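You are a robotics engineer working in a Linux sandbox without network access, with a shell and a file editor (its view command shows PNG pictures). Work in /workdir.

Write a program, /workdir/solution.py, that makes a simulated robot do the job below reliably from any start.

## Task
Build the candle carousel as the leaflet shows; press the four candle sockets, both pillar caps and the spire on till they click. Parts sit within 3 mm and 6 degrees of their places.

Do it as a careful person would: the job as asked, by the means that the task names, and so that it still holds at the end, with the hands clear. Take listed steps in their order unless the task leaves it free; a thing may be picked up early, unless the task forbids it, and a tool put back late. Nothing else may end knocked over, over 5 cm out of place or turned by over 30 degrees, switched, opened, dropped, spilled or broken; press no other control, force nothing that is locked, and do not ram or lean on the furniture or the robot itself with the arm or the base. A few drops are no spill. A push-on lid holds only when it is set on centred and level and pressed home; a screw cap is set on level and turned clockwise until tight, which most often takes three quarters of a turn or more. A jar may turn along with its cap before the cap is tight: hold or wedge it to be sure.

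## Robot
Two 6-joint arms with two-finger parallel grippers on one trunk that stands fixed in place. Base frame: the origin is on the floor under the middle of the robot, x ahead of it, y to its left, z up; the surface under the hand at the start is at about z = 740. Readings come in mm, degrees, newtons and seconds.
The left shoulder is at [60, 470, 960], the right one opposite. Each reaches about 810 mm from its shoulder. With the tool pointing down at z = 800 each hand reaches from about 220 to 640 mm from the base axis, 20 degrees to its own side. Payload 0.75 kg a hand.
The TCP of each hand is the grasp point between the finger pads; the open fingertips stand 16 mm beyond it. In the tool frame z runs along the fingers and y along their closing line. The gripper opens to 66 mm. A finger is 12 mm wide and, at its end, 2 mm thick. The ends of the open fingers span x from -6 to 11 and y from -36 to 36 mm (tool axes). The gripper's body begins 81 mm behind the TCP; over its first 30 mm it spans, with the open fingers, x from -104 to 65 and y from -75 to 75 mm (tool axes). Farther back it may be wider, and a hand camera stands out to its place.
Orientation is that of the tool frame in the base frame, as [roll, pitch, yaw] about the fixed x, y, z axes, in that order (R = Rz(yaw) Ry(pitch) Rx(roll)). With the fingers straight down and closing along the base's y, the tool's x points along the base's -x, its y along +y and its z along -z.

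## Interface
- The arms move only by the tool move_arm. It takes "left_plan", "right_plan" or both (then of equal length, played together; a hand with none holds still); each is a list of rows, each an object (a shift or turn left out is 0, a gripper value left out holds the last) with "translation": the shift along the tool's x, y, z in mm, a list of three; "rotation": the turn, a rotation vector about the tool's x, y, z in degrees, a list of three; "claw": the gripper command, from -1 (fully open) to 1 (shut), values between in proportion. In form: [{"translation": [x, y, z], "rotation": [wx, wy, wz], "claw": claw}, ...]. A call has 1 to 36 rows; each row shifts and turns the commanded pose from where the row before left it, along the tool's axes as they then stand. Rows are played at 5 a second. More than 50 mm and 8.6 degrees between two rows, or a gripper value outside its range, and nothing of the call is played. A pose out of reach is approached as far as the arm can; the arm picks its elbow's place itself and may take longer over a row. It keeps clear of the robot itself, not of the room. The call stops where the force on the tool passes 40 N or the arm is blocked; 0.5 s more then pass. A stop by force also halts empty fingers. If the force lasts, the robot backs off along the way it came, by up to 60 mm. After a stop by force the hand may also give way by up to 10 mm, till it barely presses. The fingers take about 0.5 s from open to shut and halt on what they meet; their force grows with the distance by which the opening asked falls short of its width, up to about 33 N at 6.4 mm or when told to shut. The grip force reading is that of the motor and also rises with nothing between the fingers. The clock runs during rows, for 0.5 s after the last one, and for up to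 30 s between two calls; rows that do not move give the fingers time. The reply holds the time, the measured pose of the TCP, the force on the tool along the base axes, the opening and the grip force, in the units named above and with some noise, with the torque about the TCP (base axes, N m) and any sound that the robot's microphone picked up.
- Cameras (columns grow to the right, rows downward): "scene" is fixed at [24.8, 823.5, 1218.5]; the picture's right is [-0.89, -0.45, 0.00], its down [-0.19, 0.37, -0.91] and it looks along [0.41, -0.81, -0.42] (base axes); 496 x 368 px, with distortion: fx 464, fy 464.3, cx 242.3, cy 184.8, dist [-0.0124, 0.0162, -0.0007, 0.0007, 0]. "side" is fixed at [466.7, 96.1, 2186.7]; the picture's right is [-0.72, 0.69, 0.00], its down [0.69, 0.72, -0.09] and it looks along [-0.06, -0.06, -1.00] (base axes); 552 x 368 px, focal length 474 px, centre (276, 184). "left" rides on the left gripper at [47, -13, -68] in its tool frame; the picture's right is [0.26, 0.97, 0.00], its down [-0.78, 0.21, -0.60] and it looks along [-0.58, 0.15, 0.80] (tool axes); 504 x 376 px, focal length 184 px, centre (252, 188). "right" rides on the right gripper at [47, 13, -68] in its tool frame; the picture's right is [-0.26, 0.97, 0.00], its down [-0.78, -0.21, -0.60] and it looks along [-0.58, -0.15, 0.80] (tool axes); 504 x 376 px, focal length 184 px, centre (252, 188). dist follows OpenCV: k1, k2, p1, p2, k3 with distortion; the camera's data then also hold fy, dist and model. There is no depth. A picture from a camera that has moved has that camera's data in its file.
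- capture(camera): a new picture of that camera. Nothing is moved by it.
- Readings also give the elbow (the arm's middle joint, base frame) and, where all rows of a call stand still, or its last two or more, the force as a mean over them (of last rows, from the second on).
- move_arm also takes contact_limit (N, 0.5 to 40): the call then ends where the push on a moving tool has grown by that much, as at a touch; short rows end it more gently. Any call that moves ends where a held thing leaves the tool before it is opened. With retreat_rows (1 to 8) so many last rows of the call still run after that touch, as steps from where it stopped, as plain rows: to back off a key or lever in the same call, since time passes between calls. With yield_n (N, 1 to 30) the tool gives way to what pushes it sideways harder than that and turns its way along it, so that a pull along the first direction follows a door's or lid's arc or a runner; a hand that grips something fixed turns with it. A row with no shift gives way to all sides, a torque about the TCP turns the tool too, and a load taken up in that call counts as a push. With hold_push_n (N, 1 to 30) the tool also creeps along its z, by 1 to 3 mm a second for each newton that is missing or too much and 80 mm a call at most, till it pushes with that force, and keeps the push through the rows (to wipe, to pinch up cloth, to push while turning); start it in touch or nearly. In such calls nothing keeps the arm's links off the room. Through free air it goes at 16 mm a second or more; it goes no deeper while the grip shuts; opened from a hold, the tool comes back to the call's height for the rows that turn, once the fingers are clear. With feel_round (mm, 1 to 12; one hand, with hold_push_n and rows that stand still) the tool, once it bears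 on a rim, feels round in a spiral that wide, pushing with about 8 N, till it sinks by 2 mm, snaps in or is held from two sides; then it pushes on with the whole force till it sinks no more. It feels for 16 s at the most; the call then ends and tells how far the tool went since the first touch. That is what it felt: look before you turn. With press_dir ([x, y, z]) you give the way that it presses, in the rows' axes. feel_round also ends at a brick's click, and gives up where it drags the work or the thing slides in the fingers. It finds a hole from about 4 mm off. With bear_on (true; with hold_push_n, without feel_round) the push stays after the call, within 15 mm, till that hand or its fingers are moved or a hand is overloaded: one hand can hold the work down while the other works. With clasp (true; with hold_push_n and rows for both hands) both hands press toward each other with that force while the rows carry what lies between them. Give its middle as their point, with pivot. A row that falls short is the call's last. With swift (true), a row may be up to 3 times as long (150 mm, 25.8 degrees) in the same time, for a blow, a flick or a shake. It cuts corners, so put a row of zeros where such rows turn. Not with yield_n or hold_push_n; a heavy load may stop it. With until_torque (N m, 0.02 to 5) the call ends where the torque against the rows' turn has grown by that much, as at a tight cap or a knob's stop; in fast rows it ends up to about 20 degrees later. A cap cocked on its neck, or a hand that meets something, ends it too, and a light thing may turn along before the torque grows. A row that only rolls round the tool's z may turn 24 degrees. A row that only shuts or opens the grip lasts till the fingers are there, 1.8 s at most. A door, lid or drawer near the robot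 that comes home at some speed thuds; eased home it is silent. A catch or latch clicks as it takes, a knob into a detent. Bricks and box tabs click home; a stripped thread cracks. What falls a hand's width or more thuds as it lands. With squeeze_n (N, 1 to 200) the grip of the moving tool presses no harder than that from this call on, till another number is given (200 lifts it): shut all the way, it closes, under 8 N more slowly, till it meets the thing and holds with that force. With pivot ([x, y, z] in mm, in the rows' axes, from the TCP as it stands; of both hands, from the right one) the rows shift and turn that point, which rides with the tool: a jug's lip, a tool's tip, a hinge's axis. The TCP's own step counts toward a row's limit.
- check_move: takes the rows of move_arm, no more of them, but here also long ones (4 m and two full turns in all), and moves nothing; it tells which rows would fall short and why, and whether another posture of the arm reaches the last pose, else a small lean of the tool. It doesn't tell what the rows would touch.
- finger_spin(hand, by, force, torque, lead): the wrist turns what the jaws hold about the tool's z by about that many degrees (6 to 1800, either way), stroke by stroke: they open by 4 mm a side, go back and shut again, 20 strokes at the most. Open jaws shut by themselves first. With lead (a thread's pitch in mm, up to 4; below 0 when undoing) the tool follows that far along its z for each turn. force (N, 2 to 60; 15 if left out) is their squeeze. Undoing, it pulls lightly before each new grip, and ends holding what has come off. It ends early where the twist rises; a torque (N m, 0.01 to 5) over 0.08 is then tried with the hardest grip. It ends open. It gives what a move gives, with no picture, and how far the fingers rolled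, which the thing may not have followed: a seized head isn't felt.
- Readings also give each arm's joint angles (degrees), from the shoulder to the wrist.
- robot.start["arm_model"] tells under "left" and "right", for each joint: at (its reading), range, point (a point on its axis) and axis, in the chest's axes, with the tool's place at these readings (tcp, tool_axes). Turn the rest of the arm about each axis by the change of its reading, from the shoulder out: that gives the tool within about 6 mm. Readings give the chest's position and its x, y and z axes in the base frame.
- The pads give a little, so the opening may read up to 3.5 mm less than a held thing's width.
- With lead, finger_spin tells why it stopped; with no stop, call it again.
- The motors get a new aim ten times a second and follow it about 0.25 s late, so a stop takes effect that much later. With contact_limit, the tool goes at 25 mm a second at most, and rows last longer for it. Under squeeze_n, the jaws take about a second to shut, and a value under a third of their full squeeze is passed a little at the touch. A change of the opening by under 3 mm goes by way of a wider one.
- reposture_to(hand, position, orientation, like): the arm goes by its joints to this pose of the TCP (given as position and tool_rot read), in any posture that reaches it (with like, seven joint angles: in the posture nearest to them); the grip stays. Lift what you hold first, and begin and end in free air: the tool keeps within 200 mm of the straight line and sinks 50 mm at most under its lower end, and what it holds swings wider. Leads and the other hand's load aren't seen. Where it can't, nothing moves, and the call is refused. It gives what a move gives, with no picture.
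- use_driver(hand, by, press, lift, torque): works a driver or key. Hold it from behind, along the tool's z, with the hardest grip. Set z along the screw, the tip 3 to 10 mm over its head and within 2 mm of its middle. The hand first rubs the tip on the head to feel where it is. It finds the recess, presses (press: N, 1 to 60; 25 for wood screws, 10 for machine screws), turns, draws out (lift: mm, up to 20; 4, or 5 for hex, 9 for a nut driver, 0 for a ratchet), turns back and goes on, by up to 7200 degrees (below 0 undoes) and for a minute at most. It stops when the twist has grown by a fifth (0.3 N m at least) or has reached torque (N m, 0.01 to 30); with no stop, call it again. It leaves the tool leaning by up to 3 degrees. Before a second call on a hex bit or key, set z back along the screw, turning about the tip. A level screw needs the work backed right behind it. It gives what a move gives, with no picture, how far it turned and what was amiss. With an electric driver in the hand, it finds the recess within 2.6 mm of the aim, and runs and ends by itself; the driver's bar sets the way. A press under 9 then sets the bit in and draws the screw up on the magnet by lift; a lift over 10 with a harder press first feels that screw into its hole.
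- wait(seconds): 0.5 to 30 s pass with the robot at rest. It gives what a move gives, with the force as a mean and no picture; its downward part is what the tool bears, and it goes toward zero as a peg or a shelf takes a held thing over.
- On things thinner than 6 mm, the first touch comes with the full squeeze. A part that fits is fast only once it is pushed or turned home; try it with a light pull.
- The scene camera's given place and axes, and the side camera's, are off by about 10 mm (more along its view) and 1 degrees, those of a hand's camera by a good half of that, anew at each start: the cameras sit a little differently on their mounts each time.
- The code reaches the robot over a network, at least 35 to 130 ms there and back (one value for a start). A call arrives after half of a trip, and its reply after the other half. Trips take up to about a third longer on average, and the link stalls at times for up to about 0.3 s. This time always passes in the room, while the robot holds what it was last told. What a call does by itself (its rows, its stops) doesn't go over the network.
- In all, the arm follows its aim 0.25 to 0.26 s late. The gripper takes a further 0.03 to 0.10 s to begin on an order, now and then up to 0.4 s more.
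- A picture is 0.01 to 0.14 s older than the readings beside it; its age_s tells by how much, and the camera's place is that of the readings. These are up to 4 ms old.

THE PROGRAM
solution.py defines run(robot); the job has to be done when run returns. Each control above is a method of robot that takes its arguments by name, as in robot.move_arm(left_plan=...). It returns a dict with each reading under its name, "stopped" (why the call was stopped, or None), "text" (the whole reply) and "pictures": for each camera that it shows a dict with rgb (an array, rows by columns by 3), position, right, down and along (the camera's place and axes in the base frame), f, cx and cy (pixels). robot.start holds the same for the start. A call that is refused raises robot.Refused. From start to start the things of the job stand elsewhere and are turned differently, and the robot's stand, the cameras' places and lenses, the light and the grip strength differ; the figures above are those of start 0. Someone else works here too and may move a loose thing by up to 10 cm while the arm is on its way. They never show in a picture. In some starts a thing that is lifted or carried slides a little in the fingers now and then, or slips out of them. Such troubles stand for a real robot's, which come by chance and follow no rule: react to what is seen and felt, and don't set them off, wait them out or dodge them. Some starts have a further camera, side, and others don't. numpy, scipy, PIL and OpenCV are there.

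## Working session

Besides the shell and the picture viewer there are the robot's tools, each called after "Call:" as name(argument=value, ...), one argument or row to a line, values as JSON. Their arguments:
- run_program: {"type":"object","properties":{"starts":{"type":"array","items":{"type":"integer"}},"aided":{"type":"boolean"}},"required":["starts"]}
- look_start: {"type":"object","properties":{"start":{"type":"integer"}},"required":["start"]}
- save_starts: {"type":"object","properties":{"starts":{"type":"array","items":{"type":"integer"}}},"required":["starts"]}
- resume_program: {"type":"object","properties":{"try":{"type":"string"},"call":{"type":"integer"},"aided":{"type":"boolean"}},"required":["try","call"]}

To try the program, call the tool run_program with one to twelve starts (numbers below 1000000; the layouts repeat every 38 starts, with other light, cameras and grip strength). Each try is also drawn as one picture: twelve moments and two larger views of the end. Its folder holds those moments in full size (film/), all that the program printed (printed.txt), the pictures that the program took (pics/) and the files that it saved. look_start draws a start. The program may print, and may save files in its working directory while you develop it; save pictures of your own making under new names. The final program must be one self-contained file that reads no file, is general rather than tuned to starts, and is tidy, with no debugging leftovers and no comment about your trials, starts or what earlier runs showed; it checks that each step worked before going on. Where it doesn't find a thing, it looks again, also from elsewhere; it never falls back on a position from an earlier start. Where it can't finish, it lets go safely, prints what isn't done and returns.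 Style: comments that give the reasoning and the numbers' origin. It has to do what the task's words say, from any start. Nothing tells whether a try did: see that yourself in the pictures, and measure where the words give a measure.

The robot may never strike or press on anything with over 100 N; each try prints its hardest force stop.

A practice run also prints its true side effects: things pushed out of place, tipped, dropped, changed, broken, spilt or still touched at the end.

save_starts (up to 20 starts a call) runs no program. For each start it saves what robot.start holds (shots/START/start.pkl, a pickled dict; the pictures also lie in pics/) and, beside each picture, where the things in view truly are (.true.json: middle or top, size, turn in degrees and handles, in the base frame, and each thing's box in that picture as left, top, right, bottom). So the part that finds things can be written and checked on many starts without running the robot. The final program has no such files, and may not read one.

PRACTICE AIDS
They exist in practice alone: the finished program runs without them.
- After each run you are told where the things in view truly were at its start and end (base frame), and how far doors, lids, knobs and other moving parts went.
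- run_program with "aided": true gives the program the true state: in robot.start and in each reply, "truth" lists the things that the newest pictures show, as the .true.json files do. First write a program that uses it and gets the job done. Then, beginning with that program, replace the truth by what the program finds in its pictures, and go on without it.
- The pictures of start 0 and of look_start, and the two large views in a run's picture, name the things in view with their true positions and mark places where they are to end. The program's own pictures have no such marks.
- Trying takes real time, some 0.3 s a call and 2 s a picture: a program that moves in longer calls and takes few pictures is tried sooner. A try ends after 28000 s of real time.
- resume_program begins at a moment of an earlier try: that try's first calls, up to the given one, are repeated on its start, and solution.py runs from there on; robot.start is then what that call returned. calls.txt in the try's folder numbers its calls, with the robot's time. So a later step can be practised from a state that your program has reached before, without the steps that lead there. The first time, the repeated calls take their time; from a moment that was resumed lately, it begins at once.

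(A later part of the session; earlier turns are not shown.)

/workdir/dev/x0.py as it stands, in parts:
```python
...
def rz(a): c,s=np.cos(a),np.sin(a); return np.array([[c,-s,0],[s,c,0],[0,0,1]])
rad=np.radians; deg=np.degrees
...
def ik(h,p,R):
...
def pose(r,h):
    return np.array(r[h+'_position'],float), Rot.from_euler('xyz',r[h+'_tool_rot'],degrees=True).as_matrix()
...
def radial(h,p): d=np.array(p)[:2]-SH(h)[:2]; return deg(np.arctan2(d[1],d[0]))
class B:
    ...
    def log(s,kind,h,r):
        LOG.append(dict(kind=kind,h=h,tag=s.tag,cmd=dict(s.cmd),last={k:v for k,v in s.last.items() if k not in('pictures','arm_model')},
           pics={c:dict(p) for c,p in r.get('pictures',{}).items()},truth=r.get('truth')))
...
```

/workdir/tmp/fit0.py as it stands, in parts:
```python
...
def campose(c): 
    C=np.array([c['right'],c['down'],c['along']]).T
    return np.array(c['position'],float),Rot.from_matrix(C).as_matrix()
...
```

```bash
cd /workdir; cat > tmp/an3.py <<'E'
import sys; sys.path.insert(0,'dev'); sys.path.insert(0,'tmp')
from fit0 import *
np.set_printoptions(precision=2)
L=pickle.load(open('runs/009_start38/log.pkl','rb')); h='left'
E=[e for e in L if e['kind']=='cap']; p0,R0=E[0]['cmd'][h]; u=rz(rad(radial(h,p0)))
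A=np.array([pose(e['last'],h)[1].T@(campose(e['pics'][h])[0]-pose(e['last'],h)[0]) for e in E]); print(A.mean(0),A.std(0)); A=A.mean(0)
W=Rot.from_matrix([pose(e['last'],h)[1].T@campose(e['pics'][h])[1] for e in E]).mean().as_matrix()
for t in ('t0','t1','t2','tinyrot','down'):
    o=[]
    for e in E:
        if e['tag']==t:
            c,C=campose(e['pics'][h]); R=C@W.T; p=c-R@A
            o.append(np.r_[(p-e['cmd'][h][0])@u,100*deg(ik(h,p,R)-ik(h,*e['cmd'][h]))])
    o=np.array(o); print(t); print(o.T[:3].round(1)); print(o.T[3:].round().astype(int))
E
python3 tmp/an3.py
```

```text
[ 47.73 -11.91 -67.89] [0.18 0.15 0.19]
t0
[[ -2.5  -3.7  -4.9  -5.1  -5.3  -5.4  -4.3  -3.3  -2.1  -2.7  -3.8  -3.9  -2.9  -3.5  -3.5  -4.2  -3.3  -3.8  -4.9  -5.8  -7.   -6.7  -7.3  -7. ]
 [ -0.6  -0.6  -0.5  -0.7  -0.5  -0.5  -0.4  -0.4  -0.5  -0.7  -0.5  -0.6  -0.7  -0.5  -0.6  -0.5  -0.4  -0.3  -0.3  -0.3  -0.3  -0.6  -0.5  -0.2]
 [ -5.   -7.3 -10.2  -9.9  -9.8  -9.7  -9.7  -9.7  -9.9 -11.8 -15.  -16.9 -16.9 -18.8 -20.1 -22.7 -22.6 -23.1 -23.  -22.7 -22.8 -20.8 -20.2 -18.6]]
[[ -4  -3  -4  -4  -3  -3  -2  -2  -2  -4  -2  -3  -4  -3  -3  -2  -1   1   1   1   1  -3  -2   2]
 [ 29  35  48  40  36  31  54  76  99 117 136 161 181 197 213 234 252 253 230 205 179 159 136 120]
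 [ 29  61  86  95 101 110  67  26 -10 -12  11  -1 -38 -32 -40 -29 -64 -56 -15  24  74  75 107 106]
 [ -7  -8  -6  -9  -9  -9  -9 -10 -10 -10 -11 -12 -11  -9 -10 -11 -12 -15 -16 -16 -14 -13 -14 -13]
 [ 16  -1  -8 -11 -13 -19   1  20  25  35  21  26  43  43  45  35  52  54  35  18  -9  -6 -24 -23]
 [  3   4   1   5   7   7   8   8   8   5   8   6   5   7   6   6   8  13  14  14  11   8   9  13]]
t1
[[ -6.3  -6.3  -6.1  -6.   -5.6  -5.8  -5.7  -5.6  -5.5  -5.2  -5.4  -5.1  -5.1  -5.3  -5.3  -5.1  -5.   -5.1  -5.   -4.9  -4.8  -4.8  -4.6  -4.8]
 [ -1.5  -2.   -1.6  -2.1  -1.7  -0.8   0.2   1.2   2.2   1.7   1.4   0.9   1.7   0.8   1.7   1.4   2.3   2.    1.1  -0.   -1.   -2.   -2.4  -2.5]
 [-16.8 -16.6 -16.5 -16.4 -16.  -15.9 -15.8 -15.6 -15.5 -15.3 -15.2 -15.1 -15.  -15.  -14.9 -14.9 -14.8 -14.7 -14.4 -14.3 -14.2 -14.2 -14.2 -14.2]]
[[-12 -18 -14 -20 -14  -6   6  17  28  24  21  16  23  15  25  21  31  27  17   5  -5 -16 -21 -23]
 [109 107 114 113 114 110 109 108 108 113 108 112 111 106 105 110 110 106 105 106 106 105 110 106]
 [ 95  94  80  79  71  77  76  74  72  58  69  59  59  68  68  59  57  62  59  56  53  55  46  53]
 [ -8  -5  -4  -3  -6  -7 -13 -18 -23 -29 -28 -24 -27 -29 -31 -32 -36 -32 -28 -23 -18 -13  -6  -4]
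 [-18 -16  -5  -6  -3  -6  -7  -5  -5   3  -4   0   0  -5  -5   1   1  -2   0   1   3   2   7   3]
 [  5  -3  -1  -6  -2   7  21  25  33  27  24  20  26  25  33  31  44  34  22   8  -3  -5  -7  -8]]
t2
[[ -4.9  -5.5  -6.3  -7.   -7.5  -8.   -7.   -6.8  -5.7  -4.6  -3.6  -3.2  -2.5  -2.6  -2.3  -2.9  -2.6  -2.7  -2.7  -3.2  -3.6  -4.1  -5.   -6.2]
 [ -2.5  -2.3  -2.1  -1.7  -1.6  -1.7  -1.3  -1.3  -1.3  -1.   -1.2  -1.1  -1.   -1.1  -1.   -1.   -0.7  -0.9  -0.9  -1.   -1.   -0.9  -0.9  -0.8]
 [-16.1 -18.3 -20.5 -22.4 -24.3 -25.7 -22.3 -20.1 -17.5 -15.2 -12.6 -10.8  -9.2  -8.   -6.3  -6.   -5.   -4.3  -6.6  -8.9 -11.  -13.5 -15.7 -18.3]]
[[-23 -21 -19 -14 -14 -14 -10 -10 -10  -7  -9  -8  -7  -8  -7  -7  -3  -5  -5  -6  -7  -6  -5  -4]
 [120 139 151 165 178 187 170 155 139 128 110  94  81  65  50  36  33  25  44  63  80  98 114 130]
 [ 65  69  86  91 105 113  79  61  46  25  14  12   9  20  14  37  22  22  32  39  48  62  70  85]
 [ -5  -7  -5  -8  -7 -10 -10 -10  -9 -12 -10 -12 -12 -12 -12 -12 -15 -14 -14 -13 -13 -13 -13 -15]
 [-21 -16 -23 -19 -29 -30   2  30  27  30  27  27  17  13  20   8  25  32   7  -3 -13 -31 -24 -18]
 [ -7  -4  -2   4   3   5   8   8   5  11   9   9  10  12  11  11  13  11  11   9  10   9   9  12]]
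tinyrot
[[ -6.1  -6.1  -6.   -5.9  -5.8  -5.8  -5.6  -5.5  -5.4  -5.4  -5.2  -5. ]
 [ -0.7  -0.7  -0.7  -0.8  -0.7  -0.7  -0.9  -0.8  -0.8  -0.8  -0.6  -0.6]
 [-18.1 -17.9 -17.5 -17.2 -17.1 -17.  -16.6 -16.5 -16.2 -16.1 -15.9 -15.8]]
[[ -3  -3  -4  -4  -4  -3  -5  -4  -4  -4  -2  -2]
 [128 128 126 125 124 123 122 121 122 122 124 125]
 [ 83  80  76  74  72  73  67  65  60  59  50  46]
 [-16 -16 -13 -13 -13 -13 -14 -15 -15 -15 -15 -15]
 [-18 -13  -9  -8  -8  -9  -3  -3   0   3   8   9]
 [ 11   9   9   6   9   6   9   8  10   8   9   7]]
down
[[-1.3 -2.4 -1.6 -0.8 -1.2 -1.7 -2.3 -2.2 -1.7 -1.3]
 [-0.6 -0.6 -0.6 -0.8 -0.9 -0.5 -0.4 -0.5 -0.6 -0.2]
 [-3.2 -4.1 -3.6 -3.9 -4.  -4.5 -3.7 -4.6 -4.4 -3.5]]
[[ -2  -1  -1  -4  -5   0   0   0  -1   2]
 [ 39  24  35  55  49  39  22  31  41  42]
 [-24  23  -7 -39 -29   3  19  20  -3 -22]
 [-14 -18 -18 -15 -15 -16 -16 -17 -17 -17]
 [ 56  24  43  55  54  27  29  20  33  52]
 [ 10  18  17   2   2  11  20  19  13  16]]
```

```bash
cd /workdir && ls . dev tmp runs && cat dev/x0.py
```

```text
.:
dev
pics
runs
shots
solution.py
start0
tmp

dev:
x0.py

runs:
002_start1
004_start0
005_start0
006_start0
007_start0
008_start0
008_start15
008_start18
008_start20
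008_start23
008_start4
009_start38

tmp:
a.png
an.py
an2.py
an3.py
b.png
bl.py
fit0.py
fit1.py
hand.py
lay.py
lens.py
lm.py
m.py
mont.py
rect.py
top.py
import numpy as np, time, pickle
from scipy.spatial.transform import Rotation as Rot
LOG=[]
SG={'left':-1,'right':1}
def rx(a): c,s=np.cos(a),np.sin(a); return np.array([[1,0,0],[0,c,-s],[0,s,c]])
def ry(a): c,s=np.cos(a),np.sin(a); return np.array([[c,0,s],[0,1,0],[-s,0,c]])
def rz(a): c,s=np.cos(a),np.sin(a); return np.array([[c,-s,0],[s,c,0],[0,0,1]])
rad=np.radians; deg=np.degrees
def SH(h): return np.array([60.,-470*SG[h],960.])
UP=np.array([59.55,0,300.]); FORE=300.; HAND=199.7
def fk(h,q):
    R=rz(q[0])@ry(q[1]); p=SH(h)+R@UP
    R=R@ry(q[2]); p=p+R[:,2]*FORE
    R=R@rz(q[3])@ry(q[4])@rz(q[5])
    return p+R[:,2]*HAND,R
def ik(h,p,R):
    w=p-R[:,2]*HAND-SH(h)
    q0=np.arctan2(w[1],w[0]); r=np.hypot(w[0],w[1]); d=np.hypot(r,w[2]); a=np.linalg.norm(UP); o=np.arctan2(UP[0],UP[2])
    c=(d*d-a*a-FORE**2)/(2*a*FORE)
    if abs(c)>1: return None
    e=np.arccos(c)
    q1=np.arctan2(r,w[2])-np.arctan2(FORE*np.sin(e),a+FORE*np.cos(e))-o
    q2=e+o
    M=(rz(q0)@ry(q1+q2)).T@R
    return np.array([q0,q1,q2,np.arctan2(M[1,2],M[0,2]),np.arccos(np.clip(M[2,2],-1,1)),np.arctan2(M[2,1],-M[2,0])])
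def pose(r,h):
    return np.array(r[h+'_position'],float), Rot.from_euler('xyz',r[h+'_tool_rot'],degrees=True).as_matrix()
def joints(r,h):
    a=np.array(r[h+'_joint angles'])[[0,1,3,4,5,6]]; s=SG[h]
    return rad(a*[s,1,1,s,1,s])
def like(h,q):
    s=SG[h]; a=deg(q)*[s,1,1,s,1,s]
    return [float(x) for x in (a[0],a[1],0,a[2],a[3],a[4],a[5])]
DOWN=np.diag([-1.,1,-1])
def ori(yaw=0,pitch=0): return rz(rad(yaw))@ry(-rad(pitch))@DOWN
def radial(h,p): d=np.array(p)[:2]-SH(h)[:2]; return deg(np.arctan2(d[1],d[0]))
class B:
    def __init__(s,robot):
        s.r=robot; s.last=robot.start
        s.cmd={h:pose(s.last,h) for h in('left','right')}; s.tag=''
    def log(s,kind,h,r):
        LOG.append(dict(kind=kind,h=h,tag=s.tag,cmd=dict(s.cmd),last={k:v for k,v in s.last.items() if k not in('pictures','arm_model')},
           pics={c:dict(p) for c,p in r.get('pictures',{}).items()},truth=r.get('truth')))
    def rep(s,h,p,R):
        p=np.array(p,float)
        s.last=s.r.reposture_to(hand=h,position=list(map(float,p)),orientation=list(map(float,Rot.from_matrix(R).as_euler('xyz',degrees=True))),like=like(h,ik(h,p,R)))
        s.cmd[h]=(p,R); s.log('rep',h,s.last)
    def go(s,h,p,R,step=30,claw=None,still=0,**kw):
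        p0,R0=s.cmd[h]; p=np.array(p,float)
        q=ik(h,p,R)
        if q is None or q[2]<rad(25): print('unreachable',h,p); return False
        w=Rot.from_matrix(R0.T@R).as_rotvec(degrees=True)
        n=int(max(1,np.ceil(np.linalg.norm(p-p0)/step),np.ceil(np.linalg.norm(w)/6)))
        rows=[];Rc=R0
        for i in range(n):
            rows.append(dict(translation=list(map(float,Rc.T@(p-p0)/n)),rotation=list(map(float,w/n))))
            if claw is not None: rows[-1]['claw']=claw
            Rc=Rc@Rot.from_rotvec(w/n,degrees=True).as_matrix()
        s.last=s.r.move_arm(**{h+'_plan':rows+[{}]*still},**kw)
        s.cmd[h]=(p,R)
        if s.last['stopped']:
            print('STOP',s.last['stopped']); s.cmd[h]=pose(s.last,h)
        s.log('go',h,s.last)
        return True
    def cap(s,c):
        r=s.r.capture(camera=c); s.log('cap',c,r)
        return r
def save(): pickle.dump(LOG,open('log.pkl','wb'))
```

View /workdir/start0/pics/000_scene.png

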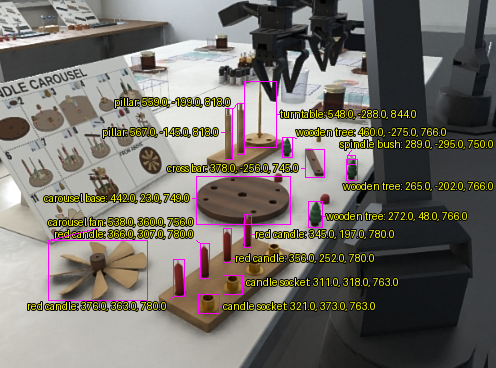

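```bash
cd /workdir && ls runs/004_start0/pics | head -50; cat tmp/lm.py tmp/m.py; cat tmp/fit1.py; python3 -c "
import pickle
L=pickle.load(open('runs/006_start0/log.pkl','rb'))
for i,e in enumerate(L):
    if e['pics']: print(i,e['tag'],e['h'],[round(x) for x in e['last'][e['h']+'_position']] if e['h'] in('left','right') else '')
"
```

```text
000_left.json
000_left.png
000_right.json
000_right.png
000_scene.json
000_scene.png
000_side.json
000_side.png
002_left.json
002_left.png
004_left.json
004_left.png
007_left.json
007_left.png
009_left.json
009_left.png
011_left.json
011_left.png
013_left.json
013_left.png
016_left.json
016_left.png
018_left.json
018_left.png
020_left.json
020_left.png
022_left.json
022_left.png
025_left.json
025_left.png
027_left.json
027_left.png
029_left.json
029_left.png
030_scene.json
030_scene.png
import sys,pickle,numpy as np,cv2
# lm.py log out cols scale tags
L=pickle.load(open(sys.argv[1],'rb')); cols=int(sys.argv[3]); sc=float(sys.argv[4]); ims=[]
for i,e in enumerate(L):
    if e['kind']=='cap' and e['tag'] in sys.argv[5:]:
        im=e['pics'][e['h']]['rgb'][::-1,::-1,::-1]
        im=cv2.resize(im,None,fx=sc,fy=sc,interpolation=cv2.INTER_CUBIC); cv2.putText(im,f"{i} {e['tag']}",(5,15),0,.5,(0,255,255)); ims.append(im)
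while len(ims)%cols: ims.append(ims[0]*0)
cv2.imwrite(sys.argv[2],np.vstack([np.hstack(ims[k:k+cols]) for k in range(0,len(ims),cols)]))
import sys,numpy as np,cv2
# usage: m.py out cols scale rot files...
out,cols,sc,rot=sys.argv[1],int(sys.argv[2]),float(sys.argv[3]),int(sys.argv[4])
ims=[]
for f in sys.argv[5:]:
    im=cv2.imread(f)
    if rot and ('left' in f or 'right' in f): im=im[::-1,::-1]
    c=np.zeros((376,max(504,im.shape[1]),3),np.uint8); c[:im.shape[0],:im.shape[1]]=im[:376]; c=c[:,:504]
    im=cv2.resize(c,None,fx=sc,fy=sc,interpolation=cv2.INTER_CUBIC if sc>1 else cv2.INTER_AREA)
    cv2.putText(im,f.split('/')[-1][:-4],(5,15),0,0.5,(0,255,255),1)
    ims.append(im)
while len(ims)%cols: ims.append(ims[0]*0)
cv2.imwrite(out,np.vstack([np.hstack(ims[k:k+cols]) for k in range(0,len(ims),cols)]))
import sys; sys.path.insert(0,'dev'); sys.path.insert(0,'tmp')
from fit0 import *
out=pickle.load(open(sys.argv[1]+'/cal.pkl','rb'))
def grav(q):
    R1=ry(q[1]); R2=R1@ry(q[2]); R3=R2@rz(q[3]); R4=R3@ry(q[4]); R5=R4@rz(q[5])
    return R1,R2,R3,R4,R5
for h,D in out.items():
    A=[];W=[]
    for d in D:
        e=d['e'];p,R=pose(e['last'],h); c,C=campose(e['pics'][h]); A.append(R.T@(c-p)); W.append(R.T@C)
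    A=np.mean(A,0); W=Rot.from_matrix(W).mean().as_matrix()
    Q=[]
    for d in D:
        c,C=campose(d['e']['pics'][h]); R=C@W.T; Q.append(ik(h,c-R@A,R))

    def model(x,q):
        R1,R2,R3,R4,R5=grav(q); g=np.array([0,0,-1.]); z=R5[:,2]
        u=(R1@UP)[0]/300; f=R2[0,2]; t=z[0]
        dq=x[:6]+np.array([0,x[12]*u+x[13]*f+x[14]*t,x[15]*f+x[16]*t,x[17]*np.cross(z,g)@R2[:,2],x[18]*np.cross(z,g)@R3[:,1],0])
        p,R=fk(h,q+rad(dq)); G=Rot.from_rotvec(rad(x[22:25])).as_matrix()
        p=G@(p-[442,23,758])+[442,23,758]+x[19:22]; R=G@R
        return p+R@(A+x[6:9]),R@Rot.from_rotvec(rad(x[9:12])).as_matrix()@W
    def res(x):
        o=[]
        for q,d in zip(Q,D):
            p,C=model(x,q); w=Rot.from_matrix(C@d['C'].T).as_rotvec()
            b=np.array(d["e"]["truth"][0]["centre"])
            o.append(np.r_[p+C@d['C'].T@(b-d['p'])-b,deg(w)*1.])
        return np.array(o)
    print(h,'raw',res(np.zeros(25)).mean(0),res(np.zeros(25)).std(0))
    for name,sg in (('off',[3]*6+[5]*3+[1]*3+[.001]*7+[.5]*3+[.001,.001,.5]),('grav',[3]*6+[5]*3+[1]*3+[3]*7+[.5]*3+[.001,.001,.5]),('all',[3]*6+[5]*3+[1]*3+[3]*7+[5]*3+[1]*3)):
        r=least_squares(lambda x:np.r_[res(x).ravel()/.3,x/sg],np.zeros(25)); x=r.x
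        print(name,res(x).std(0)); print('   q',x[:6],'cam',x[6:12],'g',x[12:19],x[19:])
3 cal left [476, 162, 996]
5 cal left [366, 54, 930]
7 cal left [456, 78, 870]
9 cal left [437, 36, 866]
11 cal left [255, 124, 940]
13 cal left [356, 108, 945]
15 cal left [422, 16, 841]
17 cal left [266, 54, 931]
19 cal left [400, 69, 903]
21 cal left [398, 142, 930]
23 cal left [356, 0, 907]
25 cal left [378, 161, 918]
27 cal left [316, -36, 915]
29 cal left [332, 54, 967]
31 cal left [276, 74, 898]
33 cal left [457, 30, 846]
35 cal left [255, 0, 981]
37 cal left [395, 140, 872]
39 cal left [371, -5, 849]
41 cal left [449, 92, 995]
43 cal left [340, 87, 891]
45 cal left [340, 44, 913]
47 cal left [314, 88, 925]
49 cal left [294, 15, 941]
51 cal left [402, 16, 881]
53 cal left [377, 8, 988]
55 cal left [342, 56, 879]
57 cal left [370, 167, 1005]
59 cal left [367, 44, 951]
61 cal left [438, 161, 862]
63 cal left [435, 82, 936]
65 cal left [396, 51, 880]
67 cal left [479, 185, 940]
69 cal left [385, 78, 934]
71 cal left [397, 62, 864]
73 cal left [378, 79, 915]
75 cal left [295, 84, 990]
77 cal left [352, 46, 1009]
79 cal left [434, 57, 866]
81 cal left [406, 123, 968]
83 cal left [393, -18, 899]
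85 cal left [360, 38, 983]
87 cal left [404, 65, 842]
89 cal left [350, 74, 952]
91 cal left [426, 35, 946]
96 fing left [450, 479, 848]
98 fing left [450, 479, 848]
100 fing left [450, 478, 847]
102 fing left [450, 479, 846]
104 fing left [450, 479, 846]
106 fing left [450, 478, 846]
108 fing left [450, 479, 846]
110 fing left [450, 478, 846]
112 fing left [450, 479, 846]
115 cal right [411, -24, 1004]
117 cal right [289, -78, 980]
119 cal right [334, 29, 991]
121 cal right [261, -76, 938]
123 cal right [364, -61, 996]
125 cal right [425, -42, 955]
127 cal right [327, -15, 918]
129 cal right [298, -33, 927]
131 cal right [414, -50, 930]
133 cal right [379, -103, 953]
135 cal right [370, -51, 919]
137 cal right [434, -58, 899]
139 cal right [384, 12, 898]
141 cal right [343, 41, 986]
143 cal right [381, -25, 982]
145 cal right [351, 48, 922]
147 cal right [428, -10, 901]
149 cal right [320, -82, 958]
151 cal right [412, -21, 919]
153 cal right [473, -88, 923]
155 cal right [335, -39, 988]
157 cal right [349, -19, 971]
159 cal right [410, -17, 929]
161 cal right [389, -102, 950]
163 cal right [426, -15, 916]
165 cal right [385, -69, 909]
167 cal right [409, -131, 902]
169 cal right [370, -162, 975]
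171 cal right [335, -131, 940]
173 cal right [279, -99, 962]
175 cal right [331, 16, 931]
177 cal right [398, -32, 931]
179 cal right [422, -36, 902]
181 cal right [331, -23, 937]
183 cal right [262, -70, 968]
185 cal right [331, -81, 1013]
187 cal right [259, -7, 967]
189 cal right [431, -58, 910]
191 cal right [355, -81, 914]
193 cal right [280, 16, 893]
195 cal right [406, -54, 913]
197 cal right [430, -15, 891]
199 cal right [390, -76, 894]
201 cal right [400, -6, 911]
203 cal right [325, 20, 898]
208 fing right [448, -482, 848]
210 fing right [447, -482, 846]
212 fing right [447, -482, 846]
214 fing right [447, -482, 846]
216 fing right [447, -482, 846]
218 fing right [447, -482, 846]
220 fing right [447, -482, 846]
222 fing right [447, -482, 846]
224 fing right [447, -482, 846]
228 socket left [352, 359, 842]
230 socket left [303, 375, 835]
234 candle left [407, 353, 840]
236 candle left [362, 366, 832]
240 fan left [570, 352, 813]
242 fan left [524, 362, 800]
244 fan left [478, 365, 803]
249 bush right [320, -296, 816]
251 bush right [274, -295, 811]
255 spire right [427, -410, 817]
257 spire right [379, -416, 809]
261 bar right [402, -237, 815]
263 bar right [360, -266, 808]
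265 bar right [313, -289, 811]
269 tree right [285, -178, 826]
271 tree right [255, -214, 820]
273 tree right [226, -242, 822]
277 cap right [447, -94, 811]
279 cap right [407, -127, 799]
281 cap right [367, -159, 805]
285 tt right [574, -269, 963]
287 tt right [510, -290, 957]
289 tt right [416, -311, 964]
291 pillar right [414, -312, 965]
293 pillar right [516, -161, 960]
295 pillar right [417, -208, 960]
```

```bash
cd /workdir && python3 tmp/lm.py runs/006_start0/log.pkl tmp/a.png 2 1.9 socket candle; python3 tmp/m.py tmp/b.png 3 1.3 1 runs/004_start0/pics/0{07,09,11,13,16,18}_left.png
```

```text
(no output)
```

View /workdir/tmp/a.png

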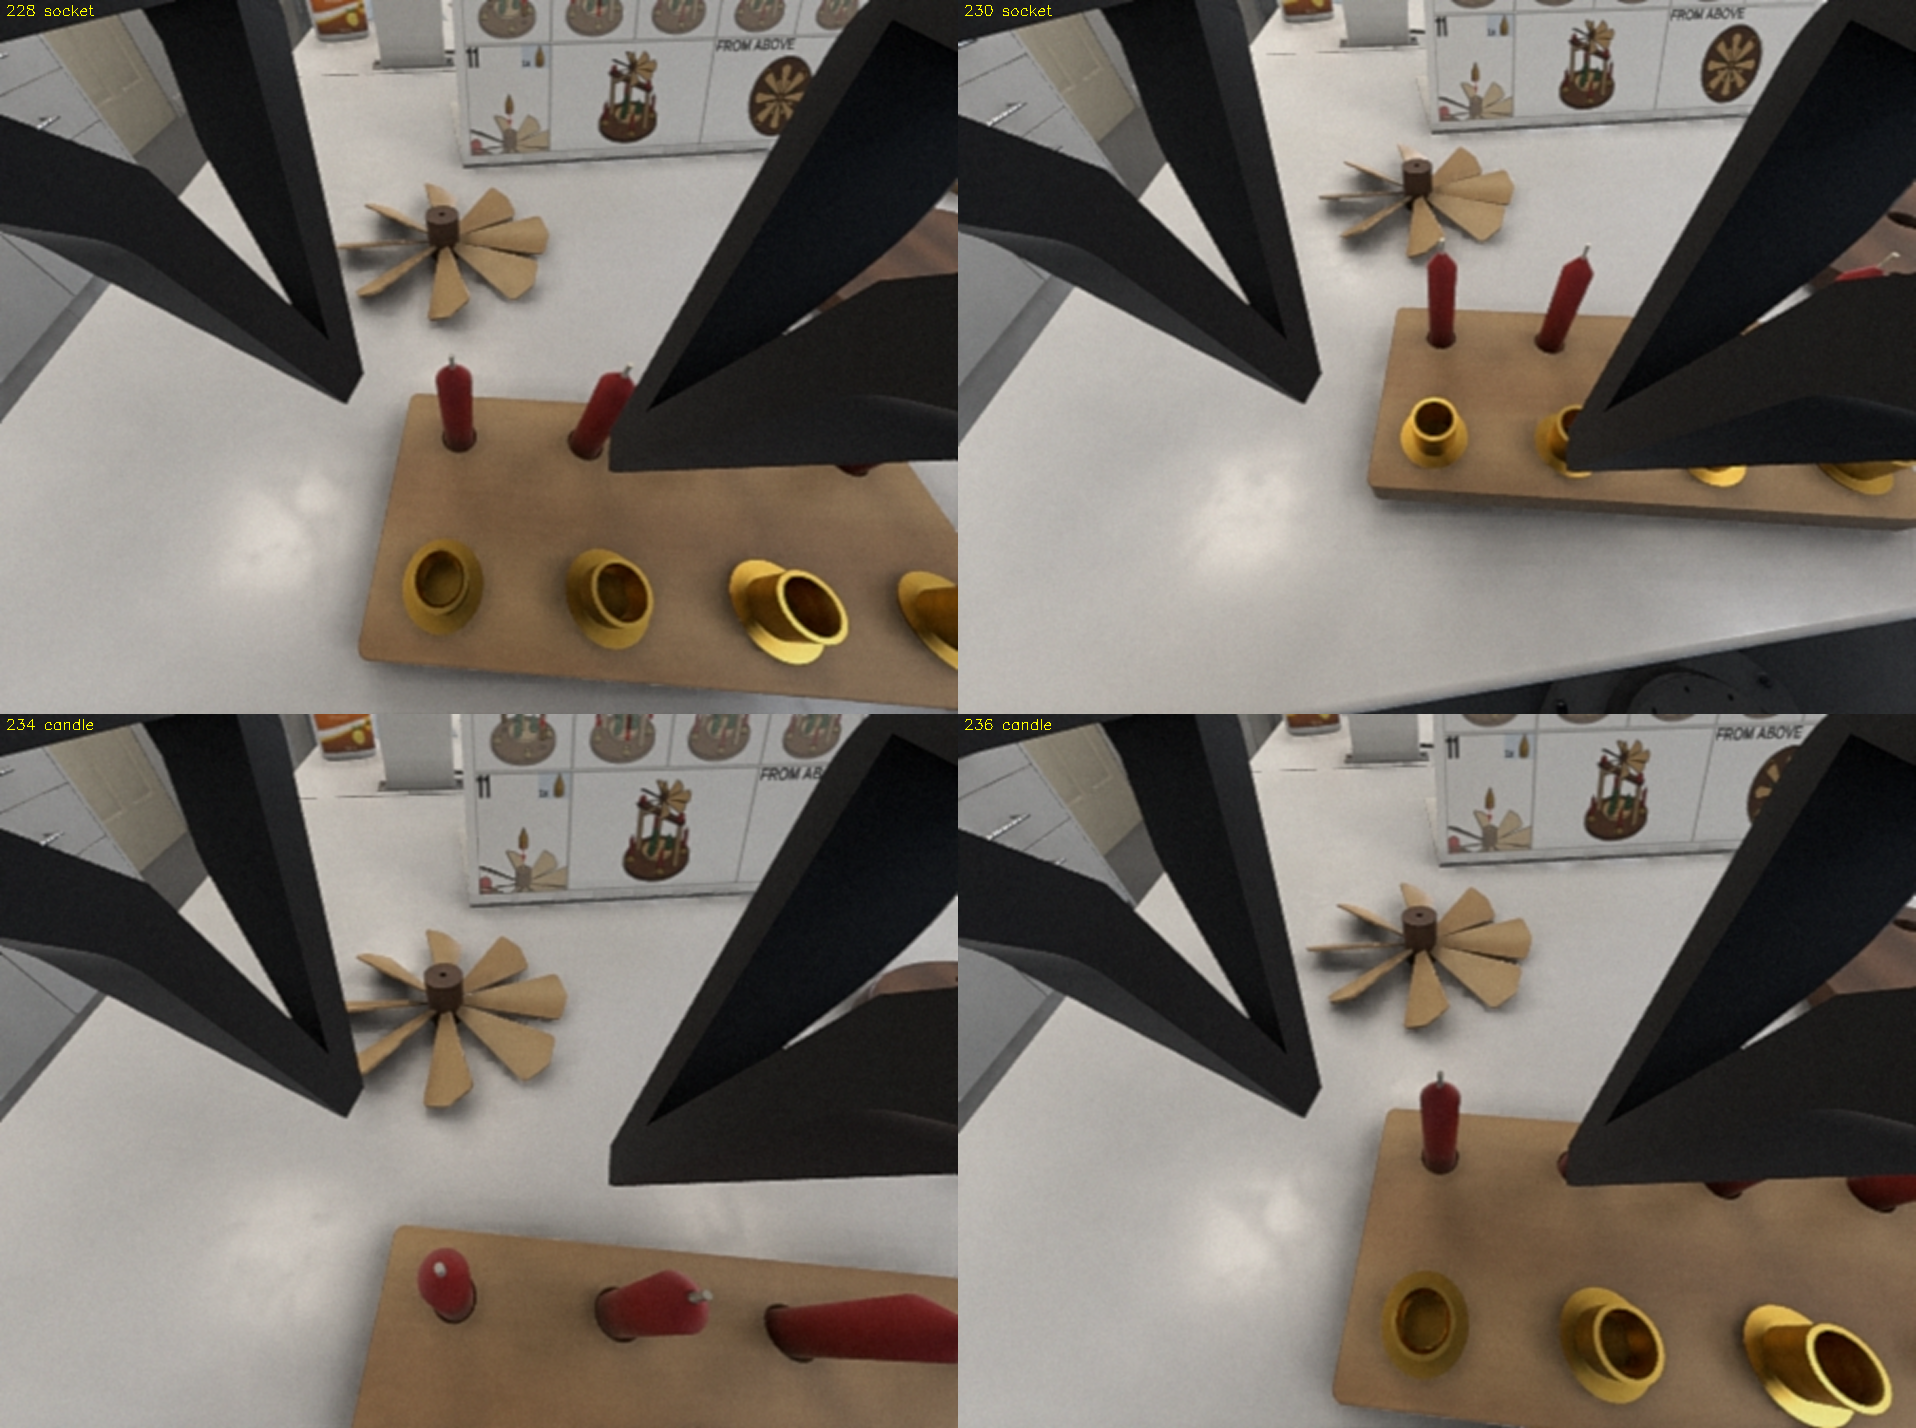

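View /workdir/tmp/b.png

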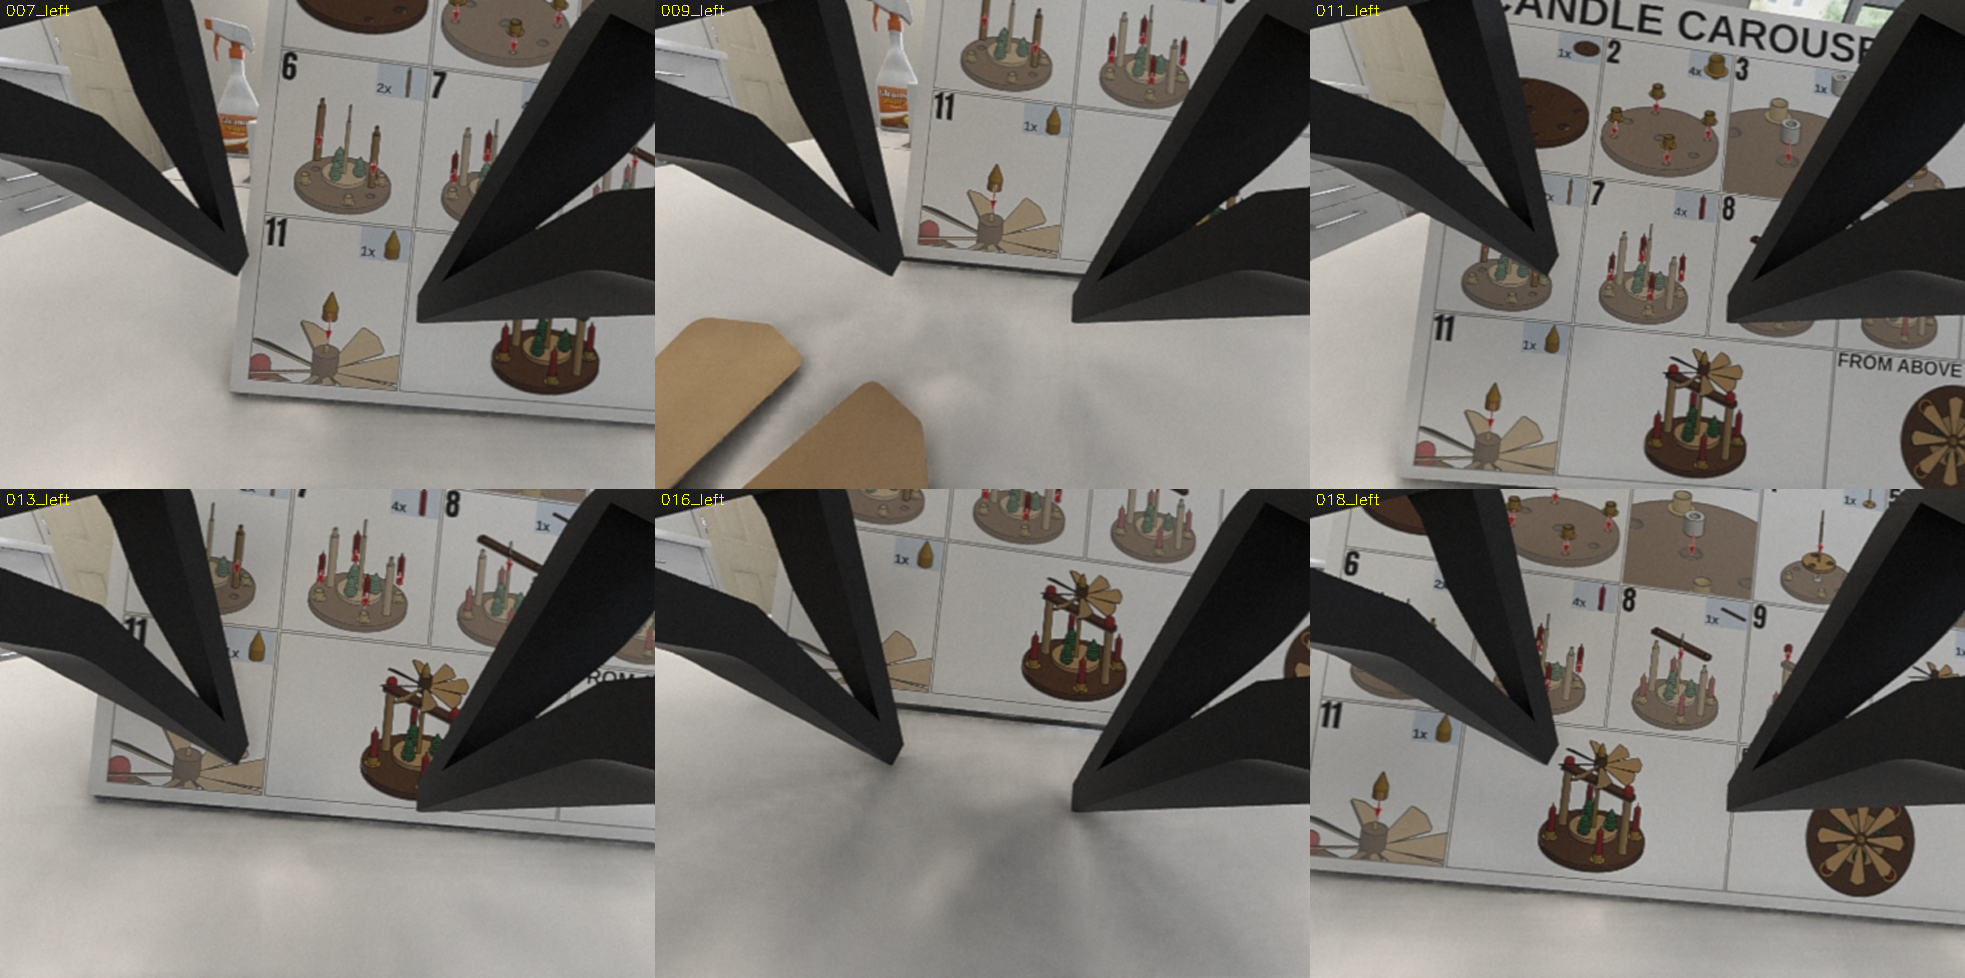

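```bash
cd /workdir && cat > tmp/crop.py <<'E'
import sys,pickle,numpy as np,cv2
L=pickle.load(open('runs/006_start0/log.pkl','rb'))
ims=[]
for i in (249,251,255,257,261,263,269,271,273,277,279,281,240,242,244,287,289,293):
    e=L[i]; im=e['pics'][e['h']]['rgb'][::-1,::-1,::-1]
    im=im[126:376,130:380]
    im=cv2.resize(im,None,fx=1.3,fy=1.3,interpolation=cv2.INTER_CUBIC); cv2.putText(im,f"{i} {e['tag']}",(5,15),0,.5,(0,255,255)); ims.append(im)
cv2.imwrite('tmp/a.png',np.vstack([np.hstack(ims[k:k+6]) for k in range(0,18,6)]))
for t in L[3]['truth']: print(t)
E
python3 tmp/crop.py | cut -c1-330 | head -8
```

```text
{'name': 'carousel base', 'centre': [442.0, 23.0, 749.0], 'size': [200.0, 200.0, 18.0], 'yaw': 178.0, 'tilt': 0, 'foot_top_z': [740.0, 758.0]}
{'name': 'red candle', 'centre': [376.0, 363.0, 780.0], 'size': [13.0, 13.0, 73.0], 'yaw': -100.0, 'tilt': 0, 'foot_top_z': [744.0, 817.0]}
{'name': 'red candle', 'centre': [366.0, 307.0, 780.0], 'size': [13.0, 13.0, 73.0], 'yaw': -100.0, 'tilt': 0, 'foot_top_z': [744.0, 817.0]}
{'name': 'red candle', 'centre': [356.0, 252.0, 780.0], 'size': [13.0, 13.0, 73.0], 'yaw': -100.0, 'tilt': 0, 'foot_top_z': [744.0, 817.0]}
{'name': 'red candle', 'centre': [345.0, 197.0, 780.0], 'size': [13.0, 13.0, 73.0], 'yaw': -100.0, 'tilt': 0, 'foot_top_z': [744.0, 817.0]}
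{'name': 'spindle bush', 'centre': [289.0, -295.0, 750.0], 'size': [20.0, 20.0, 20.0], 'yaw': -174.0, 'tilt': 0, 'foot_top_z': [740.0, 760.0]}
{'name': 'turntable', 'centre': [548.0, -288.0, 844.0], 'size': [92.0, 92.0, 191.0], 'yaw': -98.0, 'tilt': 0, 'foot_top_z': [749.0, 940.0]}
{'name': 'wooden tree', 'centre': [272.0, 48.0, 766.0], 'size': [26.0, 26.0, 52.0], 'yaw': -56.0, 'tilt': 0, 'foot_top_z': [740.0, 792.0]}
```

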